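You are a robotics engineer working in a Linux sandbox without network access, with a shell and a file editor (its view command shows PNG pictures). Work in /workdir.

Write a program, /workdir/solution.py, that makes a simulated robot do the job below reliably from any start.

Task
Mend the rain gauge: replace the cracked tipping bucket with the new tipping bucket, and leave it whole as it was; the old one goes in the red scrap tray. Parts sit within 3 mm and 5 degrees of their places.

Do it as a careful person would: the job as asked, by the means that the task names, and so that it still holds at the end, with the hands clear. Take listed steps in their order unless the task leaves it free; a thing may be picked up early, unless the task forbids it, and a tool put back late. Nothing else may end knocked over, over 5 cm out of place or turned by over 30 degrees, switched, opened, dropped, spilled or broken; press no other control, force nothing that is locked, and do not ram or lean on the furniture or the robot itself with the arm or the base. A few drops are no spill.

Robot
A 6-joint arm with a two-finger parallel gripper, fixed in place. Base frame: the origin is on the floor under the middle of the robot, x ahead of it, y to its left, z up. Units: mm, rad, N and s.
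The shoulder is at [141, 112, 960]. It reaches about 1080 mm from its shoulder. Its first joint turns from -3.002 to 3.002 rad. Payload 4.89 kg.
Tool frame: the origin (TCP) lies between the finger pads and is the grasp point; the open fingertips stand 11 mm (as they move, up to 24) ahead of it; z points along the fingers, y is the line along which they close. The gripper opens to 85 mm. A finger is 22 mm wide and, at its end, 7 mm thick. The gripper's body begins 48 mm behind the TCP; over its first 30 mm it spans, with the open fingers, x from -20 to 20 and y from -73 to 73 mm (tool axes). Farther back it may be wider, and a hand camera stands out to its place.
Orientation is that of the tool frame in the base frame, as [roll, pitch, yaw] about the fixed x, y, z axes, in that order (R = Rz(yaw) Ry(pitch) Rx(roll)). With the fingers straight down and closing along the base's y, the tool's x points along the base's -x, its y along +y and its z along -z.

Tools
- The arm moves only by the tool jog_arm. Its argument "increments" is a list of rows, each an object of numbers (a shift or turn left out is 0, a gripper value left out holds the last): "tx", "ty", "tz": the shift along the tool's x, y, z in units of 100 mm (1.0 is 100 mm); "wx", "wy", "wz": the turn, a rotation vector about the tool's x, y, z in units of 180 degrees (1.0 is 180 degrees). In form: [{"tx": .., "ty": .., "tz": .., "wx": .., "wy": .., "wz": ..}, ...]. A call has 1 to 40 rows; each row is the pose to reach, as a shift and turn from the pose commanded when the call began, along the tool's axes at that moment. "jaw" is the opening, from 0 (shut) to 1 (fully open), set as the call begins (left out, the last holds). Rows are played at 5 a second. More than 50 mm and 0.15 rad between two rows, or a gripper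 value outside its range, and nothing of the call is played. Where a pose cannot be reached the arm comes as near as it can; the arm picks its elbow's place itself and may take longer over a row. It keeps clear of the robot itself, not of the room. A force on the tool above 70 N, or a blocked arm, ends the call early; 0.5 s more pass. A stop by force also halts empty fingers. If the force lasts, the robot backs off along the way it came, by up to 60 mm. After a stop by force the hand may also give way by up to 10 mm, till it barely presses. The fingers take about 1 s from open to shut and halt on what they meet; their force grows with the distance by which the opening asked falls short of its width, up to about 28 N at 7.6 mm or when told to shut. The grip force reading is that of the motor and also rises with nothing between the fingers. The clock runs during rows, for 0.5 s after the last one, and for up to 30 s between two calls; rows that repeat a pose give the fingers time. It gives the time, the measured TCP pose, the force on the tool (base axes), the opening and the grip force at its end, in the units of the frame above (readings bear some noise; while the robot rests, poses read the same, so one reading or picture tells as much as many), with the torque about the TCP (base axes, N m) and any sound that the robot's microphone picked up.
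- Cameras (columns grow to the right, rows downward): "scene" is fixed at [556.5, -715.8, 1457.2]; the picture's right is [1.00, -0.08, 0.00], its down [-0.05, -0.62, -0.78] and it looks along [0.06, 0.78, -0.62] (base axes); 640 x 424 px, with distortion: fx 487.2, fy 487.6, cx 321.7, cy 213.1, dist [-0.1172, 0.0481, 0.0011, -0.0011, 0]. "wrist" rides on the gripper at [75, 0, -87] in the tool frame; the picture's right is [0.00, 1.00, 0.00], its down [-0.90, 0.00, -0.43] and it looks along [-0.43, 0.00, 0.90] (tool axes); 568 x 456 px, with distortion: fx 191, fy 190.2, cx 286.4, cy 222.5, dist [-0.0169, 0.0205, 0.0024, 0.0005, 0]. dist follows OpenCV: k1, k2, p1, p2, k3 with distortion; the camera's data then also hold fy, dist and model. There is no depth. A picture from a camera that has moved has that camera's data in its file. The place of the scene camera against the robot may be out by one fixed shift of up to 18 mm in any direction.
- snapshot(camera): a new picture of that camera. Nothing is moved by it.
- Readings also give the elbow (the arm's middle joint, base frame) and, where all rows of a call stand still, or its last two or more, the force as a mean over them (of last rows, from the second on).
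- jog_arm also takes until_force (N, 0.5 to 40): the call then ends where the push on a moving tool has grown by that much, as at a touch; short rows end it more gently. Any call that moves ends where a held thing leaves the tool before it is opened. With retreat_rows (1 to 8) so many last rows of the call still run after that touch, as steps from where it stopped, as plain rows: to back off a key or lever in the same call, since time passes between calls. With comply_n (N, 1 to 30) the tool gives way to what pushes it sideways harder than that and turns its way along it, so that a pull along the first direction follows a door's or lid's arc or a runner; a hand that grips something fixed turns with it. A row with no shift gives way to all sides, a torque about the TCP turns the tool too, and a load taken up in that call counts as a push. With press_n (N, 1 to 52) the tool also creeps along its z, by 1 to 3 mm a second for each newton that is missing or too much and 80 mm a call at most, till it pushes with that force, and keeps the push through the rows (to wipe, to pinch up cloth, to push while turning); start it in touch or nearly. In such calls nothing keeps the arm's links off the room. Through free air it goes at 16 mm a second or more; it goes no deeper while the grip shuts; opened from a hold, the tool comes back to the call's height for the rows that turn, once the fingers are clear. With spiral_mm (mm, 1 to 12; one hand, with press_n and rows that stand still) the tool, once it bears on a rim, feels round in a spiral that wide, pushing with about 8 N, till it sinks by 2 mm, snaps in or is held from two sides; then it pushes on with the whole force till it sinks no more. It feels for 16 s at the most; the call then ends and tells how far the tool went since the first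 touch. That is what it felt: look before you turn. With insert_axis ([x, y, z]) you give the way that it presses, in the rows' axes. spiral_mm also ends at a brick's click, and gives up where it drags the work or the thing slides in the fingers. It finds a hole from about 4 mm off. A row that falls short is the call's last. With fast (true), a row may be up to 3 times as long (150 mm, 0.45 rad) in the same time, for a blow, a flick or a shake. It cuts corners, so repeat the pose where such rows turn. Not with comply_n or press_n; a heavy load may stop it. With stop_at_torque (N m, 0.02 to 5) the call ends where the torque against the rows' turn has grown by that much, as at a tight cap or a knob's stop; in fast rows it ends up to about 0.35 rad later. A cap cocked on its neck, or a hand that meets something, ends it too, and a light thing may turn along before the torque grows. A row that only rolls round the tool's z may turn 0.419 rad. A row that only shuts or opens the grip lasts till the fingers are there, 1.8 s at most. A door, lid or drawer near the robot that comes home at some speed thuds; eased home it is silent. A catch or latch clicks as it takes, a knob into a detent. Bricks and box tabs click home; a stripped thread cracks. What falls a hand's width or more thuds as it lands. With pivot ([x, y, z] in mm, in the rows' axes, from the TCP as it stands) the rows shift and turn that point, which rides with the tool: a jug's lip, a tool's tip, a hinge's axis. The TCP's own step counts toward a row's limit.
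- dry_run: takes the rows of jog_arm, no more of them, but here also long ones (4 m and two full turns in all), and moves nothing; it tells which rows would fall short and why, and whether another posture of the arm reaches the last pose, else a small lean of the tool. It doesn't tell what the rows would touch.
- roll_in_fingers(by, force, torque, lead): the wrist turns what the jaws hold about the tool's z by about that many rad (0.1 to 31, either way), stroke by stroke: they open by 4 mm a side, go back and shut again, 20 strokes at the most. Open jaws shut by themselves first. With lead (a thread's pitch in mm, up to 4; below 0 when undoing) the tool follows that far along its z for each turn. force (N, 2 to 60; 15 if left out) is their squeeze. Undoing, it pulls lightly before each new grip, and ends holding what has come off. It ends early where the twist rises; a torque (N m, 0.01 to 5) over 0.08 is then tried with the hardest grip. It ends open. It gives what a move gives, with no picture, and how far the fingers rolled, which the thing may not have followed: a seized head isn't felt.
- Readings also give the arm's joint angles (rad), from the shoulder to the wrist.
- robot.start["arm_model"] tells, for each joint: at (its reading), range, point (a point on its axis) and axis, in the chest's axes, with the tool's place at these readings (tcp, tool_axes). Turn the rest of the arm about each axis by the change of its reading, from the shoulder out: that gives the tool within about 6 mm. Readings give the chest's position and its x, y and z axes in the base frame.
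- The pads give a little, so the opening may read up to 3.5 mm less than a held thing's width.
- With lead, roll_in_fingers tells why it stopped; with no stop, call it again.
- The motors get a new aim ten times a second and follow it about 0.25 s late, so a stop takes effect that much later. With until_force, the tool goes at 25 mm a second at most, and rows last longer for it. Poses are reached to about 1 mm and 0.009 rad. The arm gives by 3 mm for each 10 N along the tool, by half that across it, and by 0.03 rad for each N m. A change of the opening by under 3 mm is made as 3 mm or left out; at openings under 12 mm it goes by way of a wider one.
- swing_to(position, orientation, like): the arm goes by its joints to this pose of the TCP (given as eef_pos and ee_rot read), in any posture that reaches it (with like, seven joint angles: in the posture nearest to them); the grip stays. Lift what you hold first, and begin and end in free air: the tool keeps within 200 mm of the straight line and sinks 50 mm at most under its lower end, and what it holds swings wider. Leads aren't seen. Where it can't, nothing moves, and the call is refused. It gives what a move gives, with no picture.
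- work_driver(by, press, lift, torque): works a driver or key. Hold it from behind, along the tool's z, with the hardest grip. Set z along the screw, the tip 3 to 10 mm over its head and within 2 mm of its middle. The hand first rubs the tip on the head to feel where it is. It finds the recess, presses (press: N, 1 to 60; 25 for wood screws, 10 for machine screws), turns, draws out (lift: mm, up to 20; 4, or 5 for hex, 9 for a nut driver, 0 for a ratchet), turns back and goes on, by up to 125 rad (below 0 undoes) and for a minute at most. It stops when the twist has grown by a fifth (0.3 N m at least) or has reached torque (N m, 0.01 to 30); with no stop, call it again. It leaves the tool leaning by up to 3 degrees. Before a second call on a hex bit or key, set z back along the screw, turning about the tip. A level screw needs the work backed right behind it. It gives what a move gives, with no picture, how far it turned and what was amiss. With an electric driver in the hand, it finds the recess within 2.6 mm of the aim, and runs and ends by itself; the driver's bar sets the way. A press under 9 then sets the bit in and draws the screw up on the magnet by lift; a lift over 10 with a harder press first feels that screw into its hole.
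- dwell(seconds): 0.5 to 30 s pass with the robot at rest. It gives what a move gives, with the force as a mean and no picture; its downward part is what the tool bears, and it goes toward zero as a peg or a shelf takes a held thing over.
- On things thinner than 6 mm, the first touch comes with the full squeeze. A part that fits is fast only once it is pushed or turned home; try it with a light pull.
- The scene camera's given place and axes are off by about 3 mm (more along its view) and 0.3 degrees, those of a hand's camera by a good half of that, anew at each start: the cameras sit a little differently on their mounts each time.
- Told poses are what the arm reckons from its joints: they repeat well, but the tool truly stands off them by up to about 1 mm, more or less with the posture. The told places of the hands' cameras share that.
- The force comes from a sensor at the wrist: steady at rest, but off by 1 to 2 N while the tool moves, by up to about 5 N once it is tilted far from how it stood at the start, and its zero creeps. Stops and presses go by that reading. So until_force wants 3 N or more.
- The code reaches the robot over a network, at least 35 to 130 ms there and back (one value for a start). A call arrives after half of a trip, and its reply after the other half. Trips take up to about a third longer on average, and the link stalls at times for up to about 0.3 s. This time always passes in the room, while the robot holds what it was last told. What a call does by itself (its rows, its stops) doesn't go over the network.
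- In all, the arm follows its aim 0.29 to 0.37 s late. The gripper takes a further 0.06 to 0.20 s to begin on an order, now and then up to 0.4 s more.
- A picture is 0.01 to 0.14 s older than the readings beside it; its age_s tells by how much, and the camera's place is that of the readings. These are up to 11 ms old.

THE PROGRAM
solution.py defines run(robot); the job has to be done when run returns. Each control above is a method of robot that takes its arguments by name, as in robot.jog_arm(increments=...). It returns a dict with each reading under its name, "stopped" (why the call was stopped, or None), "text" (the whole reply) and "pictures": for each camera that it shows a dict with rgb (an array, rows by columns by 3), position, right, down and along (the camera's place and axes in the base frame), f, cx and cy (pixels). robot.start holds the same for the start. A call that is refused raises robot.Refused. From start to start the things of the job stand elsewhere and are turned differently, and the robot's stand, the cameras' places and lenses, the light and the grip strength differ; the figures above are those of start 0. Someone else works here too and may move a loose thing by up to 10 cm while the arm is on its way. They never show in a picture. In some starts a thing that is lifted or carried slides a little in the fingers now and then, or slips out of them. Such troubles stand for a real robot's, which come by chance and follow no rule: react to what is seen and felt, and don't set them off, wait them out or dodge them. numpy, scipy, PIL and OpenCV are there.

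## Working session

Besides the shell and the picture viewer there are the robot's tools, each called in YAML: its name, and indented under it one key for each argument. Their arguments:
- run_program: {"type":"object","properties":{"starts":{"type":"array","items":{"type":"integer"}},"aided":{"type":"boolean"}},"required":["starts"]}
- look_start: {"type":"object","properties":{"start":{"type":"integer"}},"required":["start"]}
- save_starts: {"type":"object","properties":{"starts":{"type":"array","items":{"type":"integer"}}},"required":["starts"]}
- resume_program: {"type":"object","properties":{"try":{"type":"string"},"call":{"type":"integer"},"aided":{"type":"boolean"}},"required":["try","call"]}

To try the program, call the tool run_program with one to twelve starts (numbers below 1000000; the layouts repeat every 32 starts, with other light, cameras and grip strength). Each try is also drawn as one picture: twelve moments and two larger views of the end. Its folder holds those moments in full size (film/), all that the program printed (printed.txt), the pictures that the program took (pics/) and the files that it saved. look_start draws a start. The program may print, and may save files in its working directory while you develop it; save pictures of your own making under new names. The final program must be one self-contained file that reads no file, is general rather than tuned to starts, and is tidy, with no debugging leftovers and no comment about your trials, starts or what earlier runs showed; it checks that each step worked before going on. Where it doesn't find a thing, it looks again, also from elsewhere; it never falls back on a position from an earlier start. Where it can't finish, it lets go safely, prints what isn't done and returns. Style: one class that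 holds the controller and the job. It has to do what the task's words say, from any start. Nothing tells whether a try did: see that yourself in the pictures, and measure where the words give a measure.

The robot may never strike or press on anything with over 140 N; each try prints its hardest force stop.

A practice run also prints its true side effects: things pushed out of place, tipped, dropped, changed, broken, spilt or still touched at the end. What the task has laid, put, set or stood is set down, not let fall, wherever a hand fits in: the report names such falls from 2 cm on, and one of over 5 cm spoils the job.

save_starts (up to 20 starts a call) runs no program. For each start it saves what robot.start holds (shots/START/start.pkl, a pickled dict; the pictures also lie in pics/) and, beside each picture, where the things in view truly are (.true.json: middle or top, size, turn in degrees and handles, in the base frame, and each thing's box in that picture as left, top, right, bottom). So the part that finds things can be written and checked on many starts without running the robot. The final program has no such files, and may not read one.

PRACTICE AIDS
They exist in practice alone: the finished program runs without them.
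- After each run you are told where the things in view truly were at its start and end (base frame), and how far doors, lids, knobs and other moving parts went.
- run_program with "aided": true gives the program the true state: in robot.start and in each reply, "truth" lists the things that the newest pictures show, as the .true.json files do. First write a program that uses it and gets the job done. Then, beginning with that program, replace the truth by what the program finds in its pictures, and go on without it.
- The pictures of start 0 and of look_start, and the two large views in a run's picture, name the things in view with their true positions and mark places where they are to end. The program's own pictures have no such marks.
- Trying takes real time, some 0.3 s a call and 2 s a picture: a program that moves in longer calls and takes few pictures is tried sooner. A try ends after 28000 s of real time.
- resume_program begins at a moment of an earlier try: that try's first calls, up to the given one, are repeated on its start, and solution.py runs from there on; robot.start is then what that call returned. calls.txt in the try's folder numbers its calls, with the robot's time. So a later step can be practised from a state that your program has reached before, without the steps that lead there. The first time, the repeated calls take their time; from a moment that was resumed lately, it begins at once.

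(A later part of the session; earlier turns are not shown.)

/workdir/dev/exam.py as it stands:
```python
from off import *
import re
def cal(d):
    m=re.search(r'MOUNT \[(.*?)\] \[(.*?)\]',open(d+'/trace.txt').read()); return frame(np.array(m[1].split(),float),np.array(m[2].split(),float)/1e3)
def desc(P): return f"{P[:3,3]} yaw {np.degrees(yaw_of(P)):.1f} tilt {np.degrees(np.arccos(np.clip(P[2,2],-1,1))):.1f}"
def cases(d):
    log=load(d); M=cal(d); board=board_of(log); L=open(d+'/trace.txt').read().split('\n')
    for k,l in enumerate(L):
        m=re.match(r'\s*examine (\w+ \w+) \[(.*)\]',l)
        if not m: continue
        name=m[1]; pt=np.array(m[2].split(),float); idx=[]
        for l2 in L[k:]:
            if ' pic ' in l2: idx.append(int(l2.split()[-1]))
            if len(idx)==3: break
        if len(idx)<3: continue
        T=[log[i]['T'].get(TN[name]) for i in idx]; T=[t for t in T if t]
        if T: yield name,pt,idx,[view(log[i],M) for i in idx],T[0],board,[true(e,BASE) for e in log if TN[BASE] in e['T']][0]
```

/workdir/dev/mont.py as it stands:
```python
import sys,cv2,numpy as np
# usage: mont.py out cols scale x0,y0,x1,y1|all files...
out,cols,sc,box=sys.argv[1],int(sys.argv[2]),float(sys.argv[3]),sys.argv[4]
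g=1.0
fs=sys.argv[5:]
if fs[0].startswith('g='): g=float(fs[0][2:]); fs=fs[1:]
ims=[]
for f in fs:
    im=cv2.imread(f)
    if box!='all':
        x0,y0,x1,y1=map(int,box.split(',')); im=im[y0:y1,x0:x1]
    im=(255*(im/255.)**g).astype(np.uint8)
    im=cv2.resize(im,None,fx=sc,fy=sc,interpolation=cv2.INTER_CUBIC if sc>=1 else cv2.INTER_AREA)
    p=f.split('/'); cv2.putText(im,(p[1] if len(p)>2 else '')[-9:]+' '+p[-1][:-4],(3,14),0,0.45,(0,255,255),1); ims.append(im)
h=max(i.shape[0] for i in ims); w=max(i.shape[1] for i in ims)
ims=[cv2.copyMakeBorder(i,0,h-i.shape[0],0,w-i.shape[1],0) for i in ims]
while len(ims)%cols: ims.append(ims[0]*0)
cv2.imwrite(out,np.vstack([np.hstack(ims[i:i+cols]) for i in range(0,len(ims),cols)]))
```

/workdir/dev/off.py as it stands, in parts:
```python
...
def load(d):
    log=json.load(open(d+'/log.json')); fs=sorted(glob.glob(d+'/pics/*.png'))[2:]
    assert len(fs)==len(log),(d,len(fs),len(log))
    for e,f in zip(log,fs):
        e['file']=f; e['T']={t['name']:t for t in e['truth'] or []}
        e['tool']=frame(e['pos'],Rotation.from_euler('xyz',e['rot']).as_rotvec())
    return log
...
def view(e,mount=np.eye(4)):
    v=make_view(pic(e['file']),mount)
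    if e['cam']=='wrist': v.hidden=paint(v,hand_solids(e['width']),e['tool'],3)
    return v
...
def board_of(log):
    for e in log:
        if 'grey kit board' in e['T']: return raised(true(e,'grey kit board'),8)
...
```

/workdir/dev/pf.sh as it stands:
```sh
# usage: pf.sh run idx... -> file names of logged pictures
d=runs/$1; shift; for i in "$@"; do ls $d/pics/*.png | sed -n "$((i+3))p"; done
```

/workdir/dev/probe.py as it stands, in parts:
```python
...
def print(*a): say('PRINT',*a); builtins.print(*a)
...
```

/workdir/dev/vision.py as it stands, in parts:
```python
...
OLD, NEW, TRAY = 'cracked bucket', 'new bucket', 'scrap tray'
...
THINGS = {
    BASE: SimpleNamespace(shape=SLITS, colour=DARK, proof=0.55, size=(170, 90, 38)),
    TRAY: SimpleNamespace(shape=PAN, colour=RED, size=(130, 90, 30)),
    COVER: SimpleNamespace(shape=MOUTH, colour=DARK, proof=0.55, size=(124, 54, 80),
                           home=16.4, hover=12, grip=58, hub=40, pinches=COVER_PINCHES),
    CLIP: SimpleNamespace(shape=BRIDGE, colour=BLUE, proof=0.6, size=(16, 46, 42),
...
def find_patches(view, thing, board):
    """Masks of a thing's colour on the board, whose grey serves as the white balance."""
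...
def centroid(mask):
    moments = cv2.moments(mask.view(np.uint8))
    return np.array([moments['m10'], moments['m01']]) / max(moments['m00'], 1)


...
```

```bash
cd /workdir; python3 dev/mont.py /tmp/m.png 2 1.3 all $(sh dev/pf.sh 023_start70 22 23 29 41); cat dev/off.py
```

```text
import sys,json,glob,pickle,time
sys.path.insert(0,'/workdir/dev')
from vision import *
np.set_printoptions(precision=2,suppress=True,linewidth=200)
TN={BASE:'rain gauge base',COVER:'funnel cover',CLIP:'pivot clip',OLD:'cracked tipping bucket',NEW:'new tipping bucket',TRAY:'red scrap tray'}
def load(d):
    log=json.load(open(d+'/log.json')); fs=sorted(glob.glob(d+'/pics/*.png'))[2:]
    assert len(fs)==len(log),(d,len(fs),len(log))
    for e,f in zip(log,fs):
        e['file']=f; e['T']={t['name']:t for t in e['truth'] or []}
        e['tool']=frame(e['pos'],Rotation.from_euler('xyz',e['rot']).as_rotvec())
    return log
def pic(f):
    p=json.load(open(f[:-4]+'.json')); p['rgb']=cv2.imread(f)[:,:,::-1].copy(); return p
def view(e,mount=np.eye(4)):
    v=make_view(pic(e['file']),mount)
    if e['cam']=='wrist': v.hidden=paint(v,hand_solids(e['width']),e['tool'],3)
    return v
def tagged(log,tag,k=0):
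    m=[e for e in log if e['tag']==tag]; return m[k] if len(m)>k else None
def true(e,n):
    t=e['T'][TN.get(n,n)]; return level(t['centre'],t['foot_top_z'][0],np.radians(t['yaw']))
def err(p,t): 
    d=inv(t)@p; return np.r_[d[:3,3],np.degrees(wrap(2*yaw_of(d))/2)]
def calib(log):
    es=[tagged(log,t) for t in('side cover','high funnel cover','at funnel cover')]
    T=true(es[0],COVER)
    return fit_shape([view(e) for e in es],MOUTH,DARK,level(T[:2,3],754,yaw_of(es[2]['tool'])),[3,3,0,0,0,.03],[2,2,2,.002,.002,.002])
def board_of(log):
    for e in log:
        if 'grey kit board' in e['T']: return raised(true(e,'grey kit board'),8)
RUNS=['runs/008_start28']+sorted(glob.glob('runs/009_*'))
def calib(log):
    es=[tagged(log,t) for t in('survey','side cover','high funnel cover','at funnel cover')]
    T=true(es[1],COVER); P0=level(T[:2,3],754,yaw_of(es[3]['tool']))
    a=fit_shape([view(e) for e in es[:3]],MOUTH,DARK,P0,[5,5,0,0,0,.05],[2.5,2.5,2.5,.003,.003,.003],reaches=(8,6,4,3,2,1.5,1.5))
    b=fit_shape([view(e,a.mount) for e in es],MOUTH,DARK,a.pose,[2,2,0,0,0,.01],[2,2,2,.002,.002,.002]); b.mount=a.mount@b.mount
    lens=np.mean([inv(e['tool'])@view(e).told for e in log if e['cam']=='wrist'],0)
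    for e in log:
        if e['cam']=='wrist': e['tool']=view(e).told@inv(lens)
    return b
def overlay(v,solids,pose,box=None,sc=6,g=0.6,colour=None):
    pts,n=outline(v,solids,pose); px=project(v,apply(pose,pts))
    if box is None:
        a=project(v,apply(pose,np.concatenate(solids))); c=(a.min(0)+a.max(0))/2; h=max(np.ptp(a,axis=0))/2+10
        box=[int(c[0]-h),int(c[1]-h),int(c[0]+h),int(c[1]+h)]; sc=600/(box[2]-box[0])
    x0,y0,x1,y1=box; P=100
    im=cv2.copyMakeBorder(np.uint8(255*(v.rgb[...,::-1]/255)**g),P,P,P,P,0)[y0+P:y1+P,x0+P:x1+P]
    im=cv2.resize(im,None,fx=sc,fy=sc,interpolation=cv2.INTER_CUBIC)
    if colour is not None: off,fall=find_edges(v.rgb@np.float32(colour),px,n,1.5)
    for i,p in enumerate(px):
        q=(p+0.5-(x0,y0))*sc
        c=(0,255,0) if colour is None or (abs(off[i])<.8 and fall[i]>6) else ((0,0,255) if fall[i]<=6 else (0,255,255))
        cv2.circle(im,(int(q[0]),int(q[1])),2,c,-1)
    return cv2.resize(im,(600,600))
def show(ims,cols=3,out='/tmp/m.png'):
    ims=list(ims)
    while len(ims)%cols: ims.append(ims[0]*0)
    cv2.imwrite(out,np.vstack([np.hstack(ims[i:i+cols]) for i in range(0,len(ims),cols)]))
```

View /tmp/m.png

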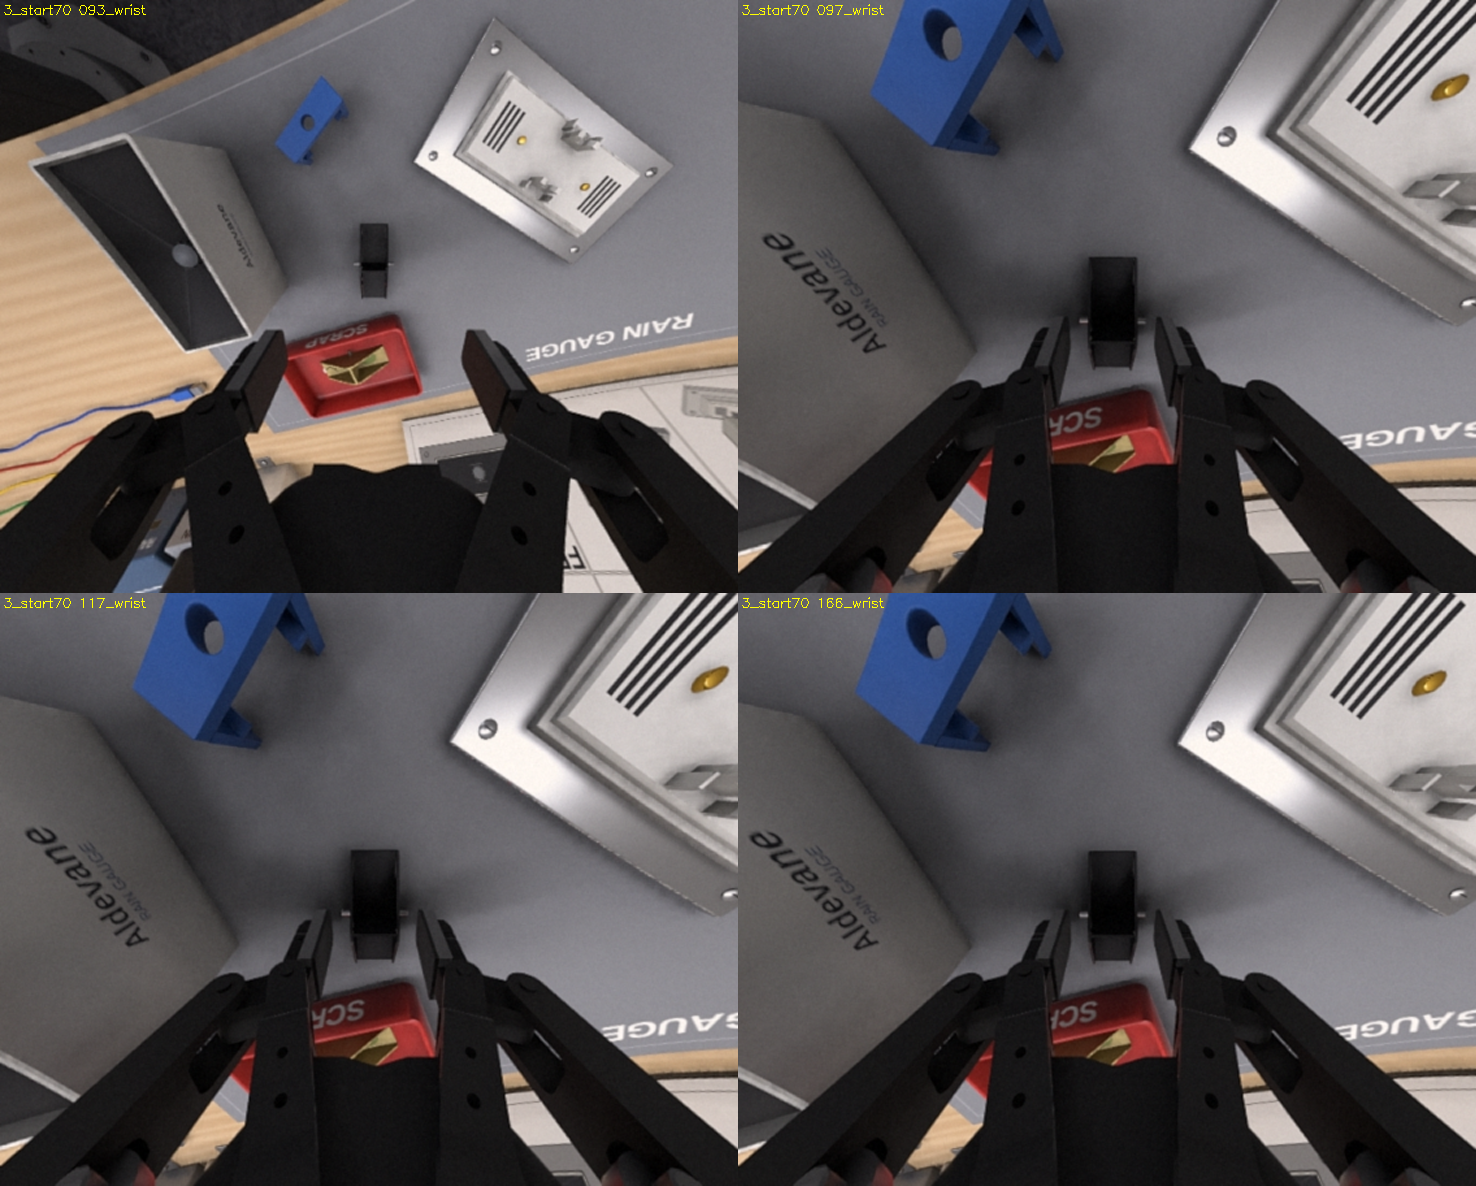

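```bash
cd /workdir; cat > /tmp/x.py <<'E'
from exam import *
d='runs/023_start70'; log=load(d); M=cal(d); board=board_of(log)
for i in (22,23,29,41):
    v=view(log[i],M)
    for p in find_patches(v,THINGS[NEW],board):
        c=v.rgb[p]; print(i,p.sum(),centroid(p),np.median(c,0),np.percentile(c[:,0]-c[:,1],[5,50,95]))
E
PYTHONPATH=$PYTHONPATH:dev python3 /tmp/x.py; grep -A8 -E '#78 pic' runs/023_start70/trace.txt; grep -v -E '  fit|pic [0-9]' runs/023_start70/trace.txt | sed -n '128,330p' | cut -c1-210 | grep -v -E '^\s*#[0-9]+ t=.*[0-9]  $'
```

```text
22 1195 [287.2  198.63] [36. 35. 37.] [0. 1. 4.]
22 576 [194.8  154.64] [50. 49. 51.] [0. 1. 3.]
22 7362 [117.35 182.28] [37. 35. 37.] [0. 1. 3.]
22 117 [281.15 285.15] [62. 47. 22.] [13. 15. 19.]
22 236 [269.28 274.87] [67.  32.5 19. ] [27.75 34.   44.  ]
22 641 [268.73 252.16] [68. 41. 42.] [ 4. 21. 51.]
22 1721 [286.64 196.91] [43. 41. 43.] [0. 1. 3.]
22 137 [179.88 179.77] [72. 69. 69.] [1. 3. 4.]
22 7705 [117.75 182.51] [37. 35. 37.] [0. 1. 3.]
22 6490 [209.47 142.55] [70. 69. 72.] [-1.  1.  3.]
22 218 [342.71  74.81] [77. 76. 80.] [-1.  1.  3.]
23 277 [288.17 304.54] [40. 21. 22.] [ 3. 17. 27.]
23 3689 [285.87 237.85] [20. 19. 20.] [-1.  1.  3.]
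23 823 [127.93 177.59] [39. 38. 39.] [0. 1. 3.]
23 143 [195.57 101.74] [37. 36. 41.] [-5.  0.  2.]
23 119 [176.34  97.13] [ 7. 18. 40.] [-13. -11.  -9.]
23 89 [237.1   43.92] [30. 30. 36.] [-3.  0.  2.]
23 178 [154.12  23.66] [12. 20. 41.] [-10.  -8.  -6.]
23 173 [221.46  19.18] [ 5. 12. 29.] [-11.4  -7.   -1. ]
23 1174 [290.45 310.18] [49. 18. 18.] [ 2. 29. 43.]
23 667 [ 86.82 245.7 ] [48. 46. 47.] [1. 2. 4.]
23 180 [ 58.79 213.44] [49.  47.  47.5] [0. 2. 3.]
23 146 [ 44.6  200.43] [43.  41.5 43. ] [0. 1. 3.]
23 190 [ 30.45 186.33] [44. 43. 44.] [0. 1. 3.]
23 15502 [190.43 193.91] [52. 51. 53.] [-1.  1.  3.]
23 453 [370.41  66.14] [59. 58. 62.] [-1.  1.  2.]
23 438 [152.95  23.39] [14. 24. 46.] [-13.  -9.  -4.]
23 3720 [211.55  74.73] [54. 53. 60.] [-13.   0.   2.]
29 257 [286.71 304.53] [40. 21. 23.] [ 4. 17. 27.]
29 3654 [286.06 237.54] [21. 20. 22.] [-1.  1.  3.]
29 767 [128.08 177.65] [39. 38. 40.] [0. 1. 2.]
29 123 [195.33 102.51] [36. 36. 41.] [-4.9  0.   1.9]
29 129 [176.3   98.53] [ 8. 19. 41.] [-13. -11.  -9.]
29 82 [236.61  44.32] [29. 29. 35.] [-3.  0.  2.]
29 193 [154.24  24.71] [13. 21. 41.] [-10.  -8.  -5.]
29 179 [221.12  20.15] [ 6. 14. 33.] [-11.  -8.  -3.]
29 1112 [290.31 309.57] [50. 19. 19.] [ 3. 30. 43.]
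29 122 [103.81 265.25] [46. 44. 44.] [1. 2. 4.]
29 535 [ 83.77 241.69] [50. 48. 48.] [1. 2. 4.]
29 175 [ 59.38 214.11] [48. 47. 47.] [0. 2. 4.]
29 145 [ 45.1  201.13] [43. 42. 43.] [-1.  1.  3.]
29 185 [ 31.11 186.95] [43. 42. 44.] [0. 1. 3.]
29 15273 [190.94 194.45] [53. 52. 54.] [-1.  1.  3.]
29 431 [152.81  24.34] [14. 23. 46.] [-14.  -9.  -4.]
29 3741 [211.41  74.91] [55. 54. 61.] [-13.   0.   2.]
41 229 [289.23 304.32] [40. 19. 20.] [ 3.4 18.  26. ]
41 3619 [285.97 238.47] [21. 20. 22.] [-1.  1.  3.]
41 761 [122.34 180.43] [40. 39. 40.] [0. 1. 3.]
41 199 [187.31 103.98] [36. 36. 41.] [-6.  0.  2.]
41 173 [167.57 101.01] [ 8. 19. 41.] [-12. -10.  -8.]
41 85 [227.62  46.01] [27. 28. 34.] [-4.8  0.   1. ]
41 192 [142.47  29.52] [12. 20. 41.] [-10.  -8.  -5.]
41 201 [210.39  23.37] [ 5. 13. 30.] [-12.  -8.  -2.]
41 1108 [288.66 310.57] [50. 19. 19.] [ 3. 30. 42.]
41 670 [ 80.05 249.08] [49.  46.5 47. ] [1. 2. 4.]
41 181 [ 50.55 217.04] [48. 47. 47.] [0. 2. 3.]
41 157 [ 35.41 204.29] [43. 42. 42.] [0. 1. 3.]
41 202 [ 20.93 190.24] [43.5 42.  44. ] [0. 1. 3.]
41 15161 [187.11 196.36] [53. 52. 54.] [-1.  1.  3.]
41 355 [358.25  72.53] [60. 60. 63.] [-1.  1.  2.]
41 447 [140.73  28.28] [13. 23. 46.] [-15.  -9.  -4.]
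41 3989 [202.55  77.7 ] [54. 53. 62.] [-13.   0.   2.]
41 308 [520.12  47.43] [44. 42. 44.] [1. 2. 4.]
    #78 pic 23
      fit 0.76 <672.7,-436.9,738.0 y71.2 t0.0>
      fit 0.87 <642.2,-502.9,738.0 y-0.4 t0.0>
      fit 0.00 <653.4,-323.2,738.0 y156.0 t0.0>
      fit 0.76 <672.7,-436.9,738.0 y71.2 t0.0>
    SPOT new bucket <642.2,-502.9,738.0 y-0.4 t0.0> TRUE [673.0, -437.0, 749.0] z[738.0, 761.0] y-109.0 t0
PRINT Trouble: the new bucket is no longer where it was.
recover
  #79 t=154.0 <673.1,-437.4,773.4 y71.5 t0.3v> e=[ 0.13 -0.2  -0.04] F=[-0.6, -0.1, 0.6] w=44.4 g=0.0  
    EXAMINED new bucket True <672.9,-436.8,738.0 y71.1 t0.0> TRUE [673.0, -437.0, 749.0] z[738.0, 761.0] y-109.0 t0
put_in new bucket pivot clip
  pick new bucket
    find new bucket
      SPOT new bucket <672.8,-437.2,738.0 y71.2 t0.0> TRUE [673.0, -437.0, 749.0] z[738.0, 761.0] y-109.0 t0
    GAP 0.0
    SPOT new bucket <643.0,-503.1,738.0 y-0.2 t0.0> TRUE [673.0, -437.0, 749.0] z[738.0, 761.0] y-109.0 t0
PRINT Trouble: the new bucket is no longer where it was.
recover
  search new bucket
    examine new bucket [ 668.32 -439.91  750.7 ]
    EXAMINED new bucket True <672.9,-436.8,738.0 y71.1 t0.0> TRUE [673.0, -437.0, 749.0] z[738.0, 761.0] y-109.0 t0
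  GAP 0.5
  grip new bucket 24
  put_down <676.9,-435.7,732.0 y71.1 t0.0>
    HOLD new bucket [-16.74  -0.13  29.3 ] [-0.1  11.31 -0.05] <674.1,-433.5,799.1 y71.0 t11.4> TRUE [673.0, -437.0, 813.0] z[801.0, 824.0] y-109.0 t0
    HOLD new bucket [-17.06  -0.13  29.71] [-0.1  11.38 -0.06] <677.7,-433.2,806.0 y71.0 t11.5> TRUE [677.0, -436.0, 820.0] z[808.0, 832.0] y-109.0 t0
    GAP -0.5 foot [ 67.48 128.13 -14.45]
    #117 t=266.1 <684.4,-414.8,767.8 y71.0 t11.4v> e=[ 0.01 -0.4  16.04] F=[-0.4, -0.7, 0.1] w=24.0 g=28.1 STOP 
    GAP 16.0 foot [ 67.33 128.12 -25.95]
    let_go 738.0
  search new bucket
    examine new bucket [ 679.09 -431.27  750.7 ]
    EXAMINED new bucket True <676.2,-437.6,738.0 y70.9 t0.0> TRUE [676.0, -438.0, 749.0] z[738.0, 761.0] y-109.0 t0
put_in new bucket pivot clip
  pick new bucket
    find new bucket
      SPOT new bucket <676.0,-437.8,738.0 y71.1 t0.0> TRUE [676.0, -438.0, 749.0] z[738.0, 761.0] y-109.0 t0
    GAP -0.2
    SPOT new bucket <642.2,-503.1,738.0 y-0.2 t0.0> TRUE [676.0, -438.0, 749.0] z[738.0, 761.0] y-109.0 t0
PRINT Trouble: the new bucket is no longer where it was.
recover
  search new bucket
    examine new bucket [ 671.51 -440.51  750.7 ]
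    EXAMINED new bucket True <676.3,-437.6,738.0 y71.0 t0.0> TRUE [676.0, -438.0, 749.0] z[738.0, 761.0] y-109.0 t0
put_in new bucket pivot clip
  pick new bucket
    find new bucket
      SPOT new bucket <676.2,-438.1,738.0 y71.0 t0.0> TRUE [676.0, -438.0, 749.0] z[738.0, 761.0] y-109.0 t0
    GAP 0.2
    SPOT new bucket <642.2,-503.3,738.0 y-0.6 t0.0> TRUE [676.0, -438.0, 749.0] z[738.0, 761.0] y-109.0 t0
PRINT Trouble: the new bucket is no longer where it was.
recover
  search new bucket
    examine new bucket [ 671.29 -440.6   750.7 ]
    EXAMINED new bucket True <676.1,-437.7,738.0 y70.9 t0.0> TRUE [676.0, -438.0, 749.0] z[738.0, 761.0] y-109.0 t0
  GAP 0.1
  grip new bucket 24
  put_down <674.9,-442.9,732.0 y70.9 t0.0>
    HOLD new bucket [20.24  0.11 27.25] [-0.21  0.11 -0.03] <675.8,-437.2,837.2 y70.9 t0.1> TRUE [676.0, -437.0, 849.0] z[838.0, 861.0] y-109.0 t0
    HOLD new bucket [20.22  0.11 27.33] [-0.21  0.11 -0.03] <674.8,-443.0,838.4 y70.9 t0.1> TRUE [675.0, -443.0, 850.0] z[838.0, 861.0] y-109.0 t0
    GAP 0.0 foot [ 63.78 134.32 -13.99]
    #174 t=427.7 <668.1,-462.0,765.3 y70.9 t0.3v> e=[-0.19 -0.07 11.93] F=[-0.4, -0.7, 0.6] w=24.0 g=27.6 STOP 
    GAP 11.9 foot [ 63.64 134.31 -30.09]
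    let_go 738.0
  search new bucket
    examine new bucket [ 677.35 -436.45  750.7 ]
    EXAMINED new bucket True <674.4,-442.6,738.0 y70.7 t0.0> TRUE [675.0, -443.0, 749.0] z[738.0, 761.0] y-109.0 t0
put_in new bucket pivot clip
  pick new bucket
    find new bucket
      SPOT new bucket <674.6,-442.8,738.0 y71.0 t0.0> TRUE [675.0, -443.0, 749.0] z[738.0, 761.0] y-109.0 t0
    GAP 0.2
    SPOT new bucket <674.2,-442.7,738.0 y71.0 t0.0> TRUE [675.0, -443.0, 749.0] z[738.0, 761.0] y-109.0 t0
    grip new bucket 24
  DROP 4 new bucket f=0.88 tilt=-0.20 <800.2,-404.5,831.2 y124.7 t11.4v> rel base [ 7.94 15.46 93.2 ]
PRINT Trouble: test drop.
recover
  search new bucket
    examine new bucket [ 790.3  -473.11  750.7 ]
    EXAMINED new bucket True <788.2,-474.8,761.0 y137.4 t0.0v> TRUE [788.0, -475.0, 749.0] z[738.0, 761.0] y-43.0 t180
  GAP -0.0
  grip new bucket 24
  put_down <762.7,-442.3,744.0 y77.4 t0.0v>
    HOLD new bucket [19.93 -0.19 15.  ] [-179.91   -0.24   -0.  ] <788.0,-474.6,818.7 y137.4 t0.0v> TRUE [788.0, -475.0, 749.0] z[738.0, 761.0] y-43.0 t180
    HOLD new bucket [19.93 -0.19 15.  ] [-179.91   -0.24   -0.  ] <762.9,-442.3,819.1 y77.4 t0.2v> TRUE [788.0, -475.0, 749.0] z[738.0, 761.0] y-43.0 t180
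    GAP -0.2 foot [ 5.12 68.4   8.76]
    #218 t=538.0 <758.8,-461.4,776.2 y77.6 t0.2v> e=[ 0.21  0.37 12.2 ] F=[-0.4, -0.6, 0.8] w=24.0 g=27.6 STOP 
    GAP 12.2 foot [ 5.21 68.17 -6.8 ]
    let_go 738.0
  search new bucket
    examine new bucket [ 762.41 -436.07  750.7 ]
    EXAMINED new bucket True <762.7,-441.8,761.0 y77.8 t0.0v> TRUE [763.0, -442.0, 749.0] z[738.0, 761.0] y-102.0 t180
  #235 t=578.2 <770.1,-408.6,779.7 y-102.3 t44.9v> e=[ 0.07 -0.83  9.85] F=[0.6, -1.2, -0.8] w=40.4 g=0.2 STOP 
  GAP 9.9
  grip new bucket 24
  put_down <765.6,-428.1,718.0 y-102.2 t90.0>
    HOLD new bucket [10.28 -0.4  39.62] [  0.07 135.08   0.12] <762.8,-442.0,847.2 y77.8 t0.0v> TRUE [763.0, -442.0, 749.0] z[738.0, 761.0] y-102.0 t180
    HOLD new bucket [10.28 -0.4  39.62] [  0.07 135.08   0.12] <767.5,-429.1,832.2 y80.5 t89.0v> TRUE [763.0, -442.0, 749.0] z[738.0, 761.0] y-102.0 t180
    GAP 0.3 foot [13.33 57.05 22.47]
    #242 t=595.2 <760.0,-448.4,811.3 y-101.7 t44.5v> e=[-0.92  0.01 13.71] F=[-0.2, -2.0, 0.6] w=24.0 g=28.1 STOP 
    GAP 13.7 foot [13.76 57.71  7.85]
    let_go 738.0
```

```bash
cd /workdir; cp dev/job.py dev/job_v5.py; cp dev/vision.py dev/vision_v5.py; for s in 69 73; do echo == $s; grep -n -E 'PRINT|DROP' runs/023_start$s/trace.txt; done; grep -v -E '  fit|pic [0-9]' runs/023_start73/trace.txt | grep -B22 -A14 'way to the funnel' | cut -c1-220
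```

```text
== 69
188:  DROP 4 new bucket f=0.80 tilt=-0.08 <377.5,629.9,831.3 y-94.0 t4.3v> rel base [37.72  2.5  93.3 ]
190:PRINT Trouble: test drop.
556:PRINT Trouble: the pivot clip does not go into its seat.
796:PRINT The rain gauge is mended.
== 73
51:PRINT Trouble: the funnel cover slipped out of the fingers.
193:  DROP 4 cracked bucket f=0.94 tilt=0.18 <490.2,430.1,832.2 y-89.9 t10.4v> rel base [193.3  -14.96  94.2 ]
195:PRINT Trouble: test drop.
323:PRINT Trouble: the pivot clip slipped out of the fingers.
362:PRINT Trouble: the way to the funnel cover is blocked.
628:PRINT The rain gauge is mended.
      SPOT gauge base <489.1,624.4,738.0 y-85.4 t0.0> TRUE [488.0, 623.0, 757.0] z[738.0, 776.0] y-85.0 t0
    HOLD pivot clip [ 0.   -0.26 32.69] [ 0.01 -0.11 -0.03] <379.8,615.3,838.0 y-85.3 t0.3> TRUE [379.0, 614.0, 859.0] z[838.0, 880.0] y-85.0 t0
    #139 t=267.6 <477.3,622.7,870.9 y-85.3 t0.3v> e=[-11.84  -1.39   0.19] F=[-0.5, -0.3, -0.1] w=14.4 g=1.3 STOP ['stopped in row 7: the held thing left the tool; the commanded pose is now the measured one']
PRINT Trouble: the pivot clip slipped out of the fingers.
recover
  #140 t=269.5 <477.4,622.5,870.8 y-85.3 t0.3v> e=[ 0.1 -0.2 -0.1] F=[-0.7, -0.4, -0.1] w=56.6 g=0.1  
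  search pivot clip
    #141 t=271.1 <477.2,622.8,950.0 y-85.3 t0.2v> e=[-0.38  0.18  0.  ] F=[0.0, -0.7, -0.1] w=56.6 g=0.1  
    #142 t=272.6 <477.2,622.8,950.0 y-85.3 t0.2v> e=[-0.27  0.13  0.  ] F=[-0.1, -0.5, -0.2] w=85.0 g=0.0  
    examine pivot clip [384.77 624.86 762.83]
      #144 t=279.9 <384.7,625.3,872.7 y91.1 t0.2v> e=[-0.07  0.44 -0.13] F=[0.2, 0.0, -0.3] w=85.0 g=0.0  
      #146 t=284.9 <384.8,625.2,872.6 y-154.4 t0.1v> e=[ 0.03  0.34 -0.23] F=[0.1, 0.4, 0.0] w=85.0 g=0.1  
      #148 t=289.9 <385.0,625.2,872.5 y-39.7 t0.1v> e=[ 0.23  0.34 -0.33] F=[0.2, -0.6, 0.3] w=85.0 g=0.1  
    EXAMINED pivot clip True <398.5,624.3,761.0 y-91.9 t90.0> TRUE [377.0, 625.0, 761.0] z[738.0, 784.0] y-93.0 t90
  take_off funnel cover
    pick funnel cover
      find funnel cover
        #150 t=304.9 <324.8,629.4,870.0 y-85.2 t0.3v> e=[-0.22  0.32  0.  ] F=[0.6, -0.3, -0.1] w=85.0 g=0.0  
        SPOT funnel cover <324.8,628.9,738.0 y-85.2 t0.0> TRUE [324.0, 628.0, 778.0] z[738.0, 818.0] y-85.0 t0
      #152 t=307.0 <324.9,629.4,869.9 y-85.1 t0.3v> e=[-0.05  0.22 -0.1 ] F=[0.5, -0.2, 0.3] w=74.5 g=0.0  
      #153 t=311.6 <325.6,629.2,798.8 y-85.1 t0.4v> e=[0.85 0.33 2.8 ] F=[0.5, -0.3, 0.6] w=74.5 g=0.0 STOP 
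      GAP 2.8
PRINT Trouble: the way to the funnel cover is blocked.
recover
  #154 t=312.8 <325.6,629.2,798.9 y-85.1 t0.3v> e=[0.84 0.31 0.12] F=[0.3, -0.3, 0.6] w=74.5 g=0.3  
  #155 t=314.3 <325.2,628.9,869.9 y-85.1 t0.3v> e=[ 0.44  0.01 -0.1 ] F=[0.2, -0.2, -0.3] w=74.5 g=0.1  
  search funnel cover
    #156 t=315.8 <324.6,628.5,950.1 y-85.1 t0.3v> e=[-0.15 -0.37  0.1 ] F=[-0.1, -0.2, -0.2] w=74.5 g=0.0  
    #157 t=317.3 <325.0,628.8,950.2 y-85.1 t0.3v> e=[0.29 0.04 0.17] F=[-0.1, -0.5, -0.4] w=85.0 g=0.1  
    examine funnel cover [325.55 619.01 823.  ]
      #159 t=322.9 <325.8,619.1,933.2 y144.6 t0.5v> e=[0.25 0.09 0.2 ] F=[-0.1, 0.0, 0.2] w=85.0 g=0.1  
      #161 t=327.9 <325.9,619.1,933.0 y-101.1 t0.0v> e=[0.35 0.09 0.  ] F=[0.4, -0.1, 0.0] w=85.0 g=0.0  
      #163 t=332.9 <326.1,619.2,933.1 y13.5 t0.1v> e=[0.55 0.19 0.1 ] F=[0.2, -0.2, -0.2] w=85.0 g=0.2  
      #165 t=337.1 <324.9,628.9,872.8 y13.4 t0.1v> e=[ 0.51  0.11 -0.2 ] F=[-0.3, -0.4, 0.2] w=85.0 g=0.0  
      SHADE 0.15 <324.4,628.8,738.0 y94.8 t0.0> TRUE [324.0, 628.0, 778.0] z[738.0, 818.0] y-85.0 t0
    EXAMINED funnel cover True <324.4,628.8,738.0 y-85.2 t0.0> TRUE [324.0, 628.0, 778.0] z[738.0, 818.0] y-85.0 t0
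put_in new bucket pivot clip
```

```bash
cd /workdir; grep -v -E '  fit|pic [0-9]' runs/023_start69/trace.txt | grep -B95 -A10 'does not go into' | cut -c1-200
```

```text
      #172 t=334.7 <371.8,578.4,783.4 y-94.0 t0.0v> e=[ 0.06  0.22 -0.25] F=[0.0, 0.5, -0.2] w=46.1 g=28.6  
      #173 t=335.9 <371.9,578.2,781.8 y-94.0 t0.0v> e=[ 0.13 -0.03  0.15] F=[-0.1, -0.2, -0.5] w=46.1 g=28.6  
      #174 t=337.2 <371.6,578.4,779.7 y-94.0 t0.0v> e=[-0.18  0.18  0.05] F=[-0.2, 0.3, 0.0] w=46.1 g=28.7  
    PRESSED pivot clip False gap -11.9 [ 0.1  0.4 -0.1]
    #175 t=338.3 <371.6,578.4,779.8 y-94.0 t0.0v> e=[0.  0.  0.1] F=[-0.3, 0.5, 0.0] w=46.1 g=27.9  
    #176 t=341.6 <371.9,578.0,816.8 y-94.0 t0.1v> e=[ 0.3  -0.4   0.15] F=[-0.3, -0.1, -1.2] w=46.1 g=28.7  
    HOLD pivot clip [ 0.24  0.03 31.69] [ 0.02 -0.24 -0.07] <371.8,577.8,785.1 y-94.0 t0.2> TRUE [371.0, 578.0, 806.0] z[785.0, 827.0] y-94.0 t0
    #178 t=343.8 <371.6,578.4,811.9 y-94.0 t0.0v> e=[-0.01  0.31  0.21] F=[-0.4, -0.7, 0.1] w=46.1 g=28.1  
    GAP 0.2 foot [-0.43 -0.04 20.21]
    HOLD pivot clip [ 0.36  0.08 31.61] [ 0.02 -0.13 -0.08] <371.5,578.0,780.3 y-93.9 t0.1> TRUE [371.0, 578.0, 801.0] z[780.0, 822.0] y-94.0 t0
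    align <371.5,577.7,780.0 y-94.2 t0.0>
      #180 t=345.2 <371.6,578.3,811.6 y-94.0 t0.1v> e=[-0.07  0.15 -0.01] F=[-0.6, -0.4, 0.3] w=46.1 g=28.3  
    #181 t=348.7 <372.2,578.3,791.5 y-94.0 t0.1v> e=[ 0.53  0.15 -0.11] F=[-0.4, 0.6, 0.3] w=46.1 g=28.4  
    GAP -0.1 foot [-0.2   0.48 -0.11]
    press_home 791.6 [-0.6 -0.4  0.3]
      #182 t=350.0 <372.0,578.4,789.2 y-94.0 t0.1v> e=[ 0.32  0.17 -0.41] F=[-0.2, -0.4, 0.2] w=46.1 g=28.2  
      #183 t=351.2 <371.9,578.2,787.3 y-94.0 t0.1v> e=[ 0.19 -0.03 -0.31] F=[-0.1, -0.1, 0.5] w=46.1 g=28.8  
      #184 t=352.5 <372.2,578.4,785.4 y-94.0 t0.1v> e=[ 0.45  0.15 -0.21] F=[-0.2, -0.4, -0.4] w=46.1 g=28.9  
      #185 t=353.8 <372.1,578.2,783.3 y-94.0 t0.1v> e=[ 0.31 -0.05 -0.31] F=[0.1, 0.1, 0.4] w=46.1 g=28.3  
      #186 t=355.1 <372.2,578.3,781.3 y-94.0 t0.1v> e=[ 0.36  0.01 -0.31] F=[-0.5, -0.1, 0.7] w=46.1 g=28.3  
    PRESSED pivot clip False gap -10.3 [0.1 0.3 0.4]
    #187 t=356.2 <372.2,578.3,781.3 y-94.0 t0.1v> e=[0. 0. 0.] F=[-0.5, 0.1, 1.1] w=46.1 g=28.3  
    #188 t=359.5 <371.9,578.0,816.3 y-94.0 t0.1v> e=[-0.3  -0.3  -0.31] F=[0.1, -0.3, -0.9] w=46.1 g=29.4  
    HOLD pivot clip [ 0.25  0.09 31.12] [ 0.02 -1.33 -0.08] <371.7,577.7,785.2 y-93.9 t1.2> TRUE [372.0, 578.0, 806.0] z[785.0, 827.0] y-94.0 t0
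    #190 t=361.7 <372.8,578.9,811.0 y-94.1 t1.3v> e=[ 0.09  0.28 -0.1 ] F=[0.4, -0.3, -0.7] w=46.1 g=28.5  
    GAP -0.1 foot [-0.3  1.1 19.9]
    HOLD pivot clip [ 0.52  0.07 31.26] [ 0.02 -0.34 -0.09] <372.7,577.7,779.8 y-94.0 t1.0> TRUE [372.0, 579.0, 800.0] z[779.0, 822.0] y-94.0 t2
    align <372.5,577.7,780.0 y-94.2 t0.0>
      #192 t=363.1 <372.9,578.1,811.4 y-94.1 t0.6v> e=[ 0.22 -0.25  0.14] F=[-0.7, 0.5, -0.4] w=46.1 g=28.7  
      #193 t=364.4 <372.6,578.6,811.2 y-94.1 t0.3v> e=[ 0.2  -0.09 -0.06] F=[0.1, -0.4, 0.6] w=46.1 g=28.6  
    #194 t=367.9 <372.9,578.7,791.6 y-94.1 t0.4v> e=[0.5  0.01 0.34] F=[-0.1, -0.1, 0.2] w=46.1 g=28.5  
    GAP 0.3 foot [-0.33  1.19  0.34]
    press_home 791.3 [ 0.1 -0.4  0.6]
      #195 t=369.2 <373.0,578.9,789.7 y-94.1 t0.4v> e=[0.61 0.19 0.44] F=[0.0, -0.2, -0.4] w=46.1 g=28.8  
      #196 t=370.5 <372.9,578.8,788.0 y-94.1 t0.4v> e=[0.52 0.07 0.74] F=[0.0, 0.1, 0.5] w=46.1 g=28.7  
      #197 t=371.8 <372.5,578.3,785.5 y-94.1 t0.4v> e=[ 0.13 -0.47  0.24] F=[-0.5, -0.2, 0.2] w=46.1 g=28.3  
      #198 t=373.0 <372.1,578.2,783.5 y-94.1 t0.4v> e=[-0.22 -0.58  0.24] F=[-0.4, -0.7, 0.2] w=46.1 g=29.2  
      #199 t=374.3 <372.2,578.1,781.3 y-94.1 t0.4v> e=[-0.08 -0.66  0.04] F=[-0.6, -0.8, 0.3] w=46.1 g=28.4  
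      #200 t=375.6 <371.6,578.8,779.5 y-94.1 t0.4v> e=[-0.63  0.07  0.24] F=[-0.1, -1.0, 0.4] w=46.1 g=29.0  
    PRESSED pivot clip False gap -11.8 [-0.2 -0.6 -0.2]
    #201 t=376.7 <371.5,578.7,779.5 y-94.1 t0.4v> e=[-0.1 -0.1  0. ] F=[-0.3, -0.8, 0.6] w=46.1 g=28.4  
    #202 t=380.0 <371.4,578.5,816.4 y-94.1 t0.4v> e=[-0.2  -0.3   0.14] F=[0.4, -0.2, 0.1] w=46.1 g=28.5  
    HOLD pivot clip [ 0.18  0.07 31.21] [ 0.03 -1.41 -0.1 ] <371.3,578.1,785.2 y-94.0 t1.0> TRUE [371.0, 578.0, 806.0] z[785.0, 827.0] y-94.0 t1
    #204 t=381.4 <370.6,579.4,811.1 y-94.1 t1.1v> e=[-0.1   0.66 -0.1 ] F=[0.1, -0.4, 0.4] w=46.1 g=28.6  
    GAP -0.1 foot [-0.82 -1.11 19.9 ]
    HOLD pivot clip [ 0.55  0.11 31.3 ] [ 0.03 -0.31 -0.1 ] <370.4,578.3,779.8 y-94.0 t0.8> TRUE [370.0, 579.0, 801.0] z[779.0, 822.0] y-94.0 t1
    align <370.5,577.8,780.0 y-94.2 t0.0>
      #206 t=382.8 <370.7,578.9,811.4 y-94.6 t0.4v> e=[-0.03  0.4   0.1 ] F=[-0.1, -0.3, 0.0] w=46.1 g=28.2  
    #207 t=386.3 <370.6,578.6,791.3 y-94.6 t0.4v> e=[-0.13  0.1   0.  ] F=[-0.1, 0.0, -0.1] w=46.1 g=28.6  
    GAP 0.0 foot [-0.04 -1.14  0.  ]
    press_home 791.3 [-0.1 -0.3  0. ]
      #208 t=387.6 <370.4,578.6,789.4 y-94.6 t0.4v> e=[-0.33  0.07  0.1 ] F=[-0.5, 0.1, 0.3] w=46.1 g=29.1  
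      #209 t=388.9 <370.4,578.6,787.2 y-94.6 t0.4v> e=[-0.29  0.04 -0.1 ] F=[0.1, -0.3, 0.3] w=46.1 g=28.7  
      #210 t=390.2 <370.6,578.7,785.2 y-94.6 t0.4v> e=[-0.11  0.14 -0.1 ] F=[-0.2, 0.1, 0.2] w=46.1 g=28.7  
      #211 t=391.4 <370.7,578.7,783.1 y-94.6 t0.4v> e=[-0.    0.11 -0.2 ] F=[-0.4, 0.3, 0.2] w=46.1 g=29.2  
      #212 t=392.7 <370.7,578.7,781.4 y-94.6 t0.4v> e=[0.02 0.06 0.1 ] F=[0.0, 0.2, 0.3] w=46.1 g=28.4  
      #213 t=394.0 <370.4,578.5,779.2 y-94.6 t0.4v> e=[-0.29 -0.18 -0.1 ] F=[-0.5, -0.8, 0.2] w=46.1 g=28.4  
    PRESSED pivot clip False gap -12.1 [-0.4 -0.5  0.2]
    #214 t=395.1 <370.4,578.6,779.2 y-94.6 t0.4v> e=[0.  0.1 0. ] F=[-0.6, -0.6, 0.1] w=46.1 g=28.1  
    #215 t=398.4 <370.3,578.0,816.2 y-94.6 t0.4v> e=[-0.1 -0.5 -0.1] F=[-0.1, 0.3, -0.6] w=46.1 g=28.5  
    HOLD pivot clip [ 0.24  0.08 31.17] [ 0.03 -1.36 -0.11] <370.2,577.6,785.0 y-94.5 t1.0> TRUE [370.0, 578.0, 806.0] z[784.0, 827.0] y-94.0 t1
    #217 t=399.8 <371.6,576.8,811.1 y-94.6 t1.1v> e=[-0.   -0.39 -0.06] F=[-0.6, 0.0, 0.7] w=46.1 g=28.9  
    GAP -0.1 foot [ 1.75  0.09 19.94]
    HOLD pivot clip [ 0.53  0.09 31.26] [ 0.03 -0.44 -0.12] <371.5,575.7,779.9 y-94.5 t0.7> TRUE [371.0, 577.0, 800.0] z[779.0, 822.0] y-94.0 t1
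    align <371.4,576.2,780.0 y-94.2 t0.0>
      #219 t=401.2 <371.8,577.5,811.1 y-94.4 t0.4v> e=[ 0.21  0.51 -0.15] F=[-0.6, -0.2, 0.2] w=46.1 g=28.5  
      #220 t=402.5 <371.5,576.8,811.4 y-94.4 t0.3v> e=[0.08 0.28 0.15] F=[-0.4, 0.3, 0.3] w=46.1 g=28.6  
    #221 t=406.0 <372.0,577.0,791.3 y-94.4 t0.3v> e=[0.58 0.48 0.05] F=[-0.4, -0.4, 0.4] w=46.1 g=28.2  
    GAP 0.0 foot [1.38 0.37 0.05]
    press_home 791.3 [-0.4  0.3  0.3]
      #222 t=407.3 <372.0,576.9,789.3 y-94.4 t0.3v> e=[0.41 0.29 0.03] F=[-0.5, 0.3, 0.4] w=46.1 g=28.3  
      #223 t=408.6 <371.8,577.0,787.1 y-94.4 t0.3v> e=[ 0.22  0.39 -0.17] F=[-0.5, 0.0, 0.0] w=46.1 g=29.3  
      #224 t=409.9 <371.3,576.1,785.1 y-94.4 t0.3v> e=[-0.27 -0.48 -0.17] F=[-0.6, 0.0, -0.3] w=46.1 g=28.4  
      #225 t=411.2 <371.2,576.1,782.8 y-94.4 t0.3v> e=[-0.36 -0.46 -0.47] F=[0.2, 0.7, 0.0] w=46.1 g=29.1  
      #226 t=412.5 <371.1,576.3,781.2 y-94.4 t0.3v> e=[-0.51 -0.29 -0.07] F=[-0.3, -0.2, 0.2] w=46.1 g=29.0  
    PRESSED pivot clip False gap -10.1 [ 0.1 -0.5 -0.1]
    #227 t=413.6 <371.2,576.3,781.2 y-94.4 t0.3v> e=[0.1 0.  0. ] F=[0.0, -0.1, 0.6] w=46.1 g=28.7  
    #228 t=416.6 <371.1,576.2,816.2 y-94.4 t0.3v> e=[ 0.   -0.1  -0.05] F=[-0.8, -0.1, 0.0] w=46.1 g=28.5  
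    HOLD pivot clip [ 0.51  0.11 31.42] [ 0.03 -0.14 -0.12] <370.9,575.5,784.8 y-94.3 t0.2> TRUE [371.0, 576.0, 806.0] z[785.0, 827.0] y-94.0 t1
    #230 t=418.1 <372.1,579.8,811.5 y-94.4 t0.3v> e=[0.27 0.   0.08] F=[-0.4, -0.7, -0.6] w=46.1 g=29.0  
    GAP 0.1 foot [-1.44  0.24 20.08]
    HOLD pivot clip [ 0.45  0.13 31.46] [ 0.03 -0.19 -0.11] <371.9,579.2,780.0 y-94.3 t0.1> TRUE [372.0, 580.0, 801.0] z[780.0, 822.0] y-94.0 t1
    align <371.7,579.2,780.0 y-94.2 t0.0>
      #232 t=419.5 <372.0,580.1,811.5 y-94.4 t0.2v> e=[0.16 0.33 0.04] F=[0.0, -0.7, -0.1] w=46.1 g=28.8  
    #233 t=423.0 <372.1,580.2,791.1 y-94.4 t0.2v> e=[ 0.26  0.43 -0.36] F=[0.1, -0.2, 0.4] w=46.1 g=28.7  
    GAP -0.4 foot [-1.96  0.2  -0.36]
    press_home 791.5 [ 0.  -0.7 -0.1]
      #234 t=424.3 <372.1,580.0,788.9 y-94.4 t0.2v> e=[ 0.18  0.06 -0.45] F=[-0.6, -0.3, -0.1] w=46.1 g=27.5  
      #235 t=425.6 <372.1,580.4,787.1 y-94.4 t0.2v> e=[ 0.22  0.43 -0.25] F=[-0.2, -0.5, -0.3] w=46.1 g=28.3  
      #236 t=426.8 <372.2,580.2,785.2 y-94.4 t0.2v> e=[ 0.34  0.21 -0.15] F=[-0.7, 0.0, -0.6] w=46.1 g=28.4  
      #237 t=428.1 <372.1,580.0,783.0 y-94.4 t0.2v> e=[ 0.3  -0.04 -0.35] F=[-0.7, -0.1, 0.2] w=46.1 g=28.5  
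      #238 t=429.4 <372.1,580.1,781.1 y-94.4 t0.2v> e=[ 0.35  0.01 -0.25] F=[-0.2, -0.4, 0.5] w=46.1 g=27.7  
    PRESSED pivot clip False gap -10.4 [-0.2  0.3  0.6]
    #239 t=430.6 <372.1,580.1,781.1 y-94.4 t0.2v> e=[0. 0. 0.] F=[-0.4, -0.1, 0.4] w=46.1 g=28.3  
    #240 t=433.9 <372.1,579.7,816.6 y-94.4 t0.2v> e=[ 0.   -0.4   0.14] F=[-0.9, 0.2, -0.2] w=46.1 g=28.6  
PRINT Trouble: the pivot clip does not go into its seat.
recover
  put_down <321.6,407.4,738.0 y-94.3 t0.0>
    #241 t=435.6 <371.8,579.9,842.5 y-94.4 t0.2v> e=[-0.3  -0.08  0.04] F=[0.2, -0.2, -0.3] w=46.1 g=28.4  
    HOLD pivot clip [ 0.28  0.08 31.6 ] [ 0.03 -0.39 -0.12] <371.6,579.5,810.9 y-94.3 t0.2> TRUE [372.0, 580.0, 832.0] z[811.0, 853.0] y-94.0 t0
    #243 t=439.2 <321.7,407.8,842.7 y-94.4 t0.2v> e=[-0.07 -0.16  0.08] F=[-0.6, 0.7, -0.1] w=46.1 g=28.3  
    HOLD pivot clip [ 0.21  0.04 31.84] [ 0.03 -0.08 -0.13] <321.6,407.5,810.9 y-94.3 t0.1> TRUE [322.0, 408.0, 832.0] z[811.0, 853.0] y-94.0 t0
    #245 t=443.2 <321.9,408.2,785.2 y-94.4 t0.2v> e=[ 0.24  0.54 -0.64] F=[0.2, 0.1, 0.6] w=46.1 g=28.4  
    GAP -0.6 foot [173.02 -37.15  -6.64]
    #246 t=446.4 <321.5,407.7,769.3 y-94.4 t0.2v> e=[-0.16  0.04 11.46] F=[-0.9, -0.3, 2.9] w=46.1 g=28.6 STOP 
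    GAP 11.5 foot [173.55 -37.51 -22.54]
```

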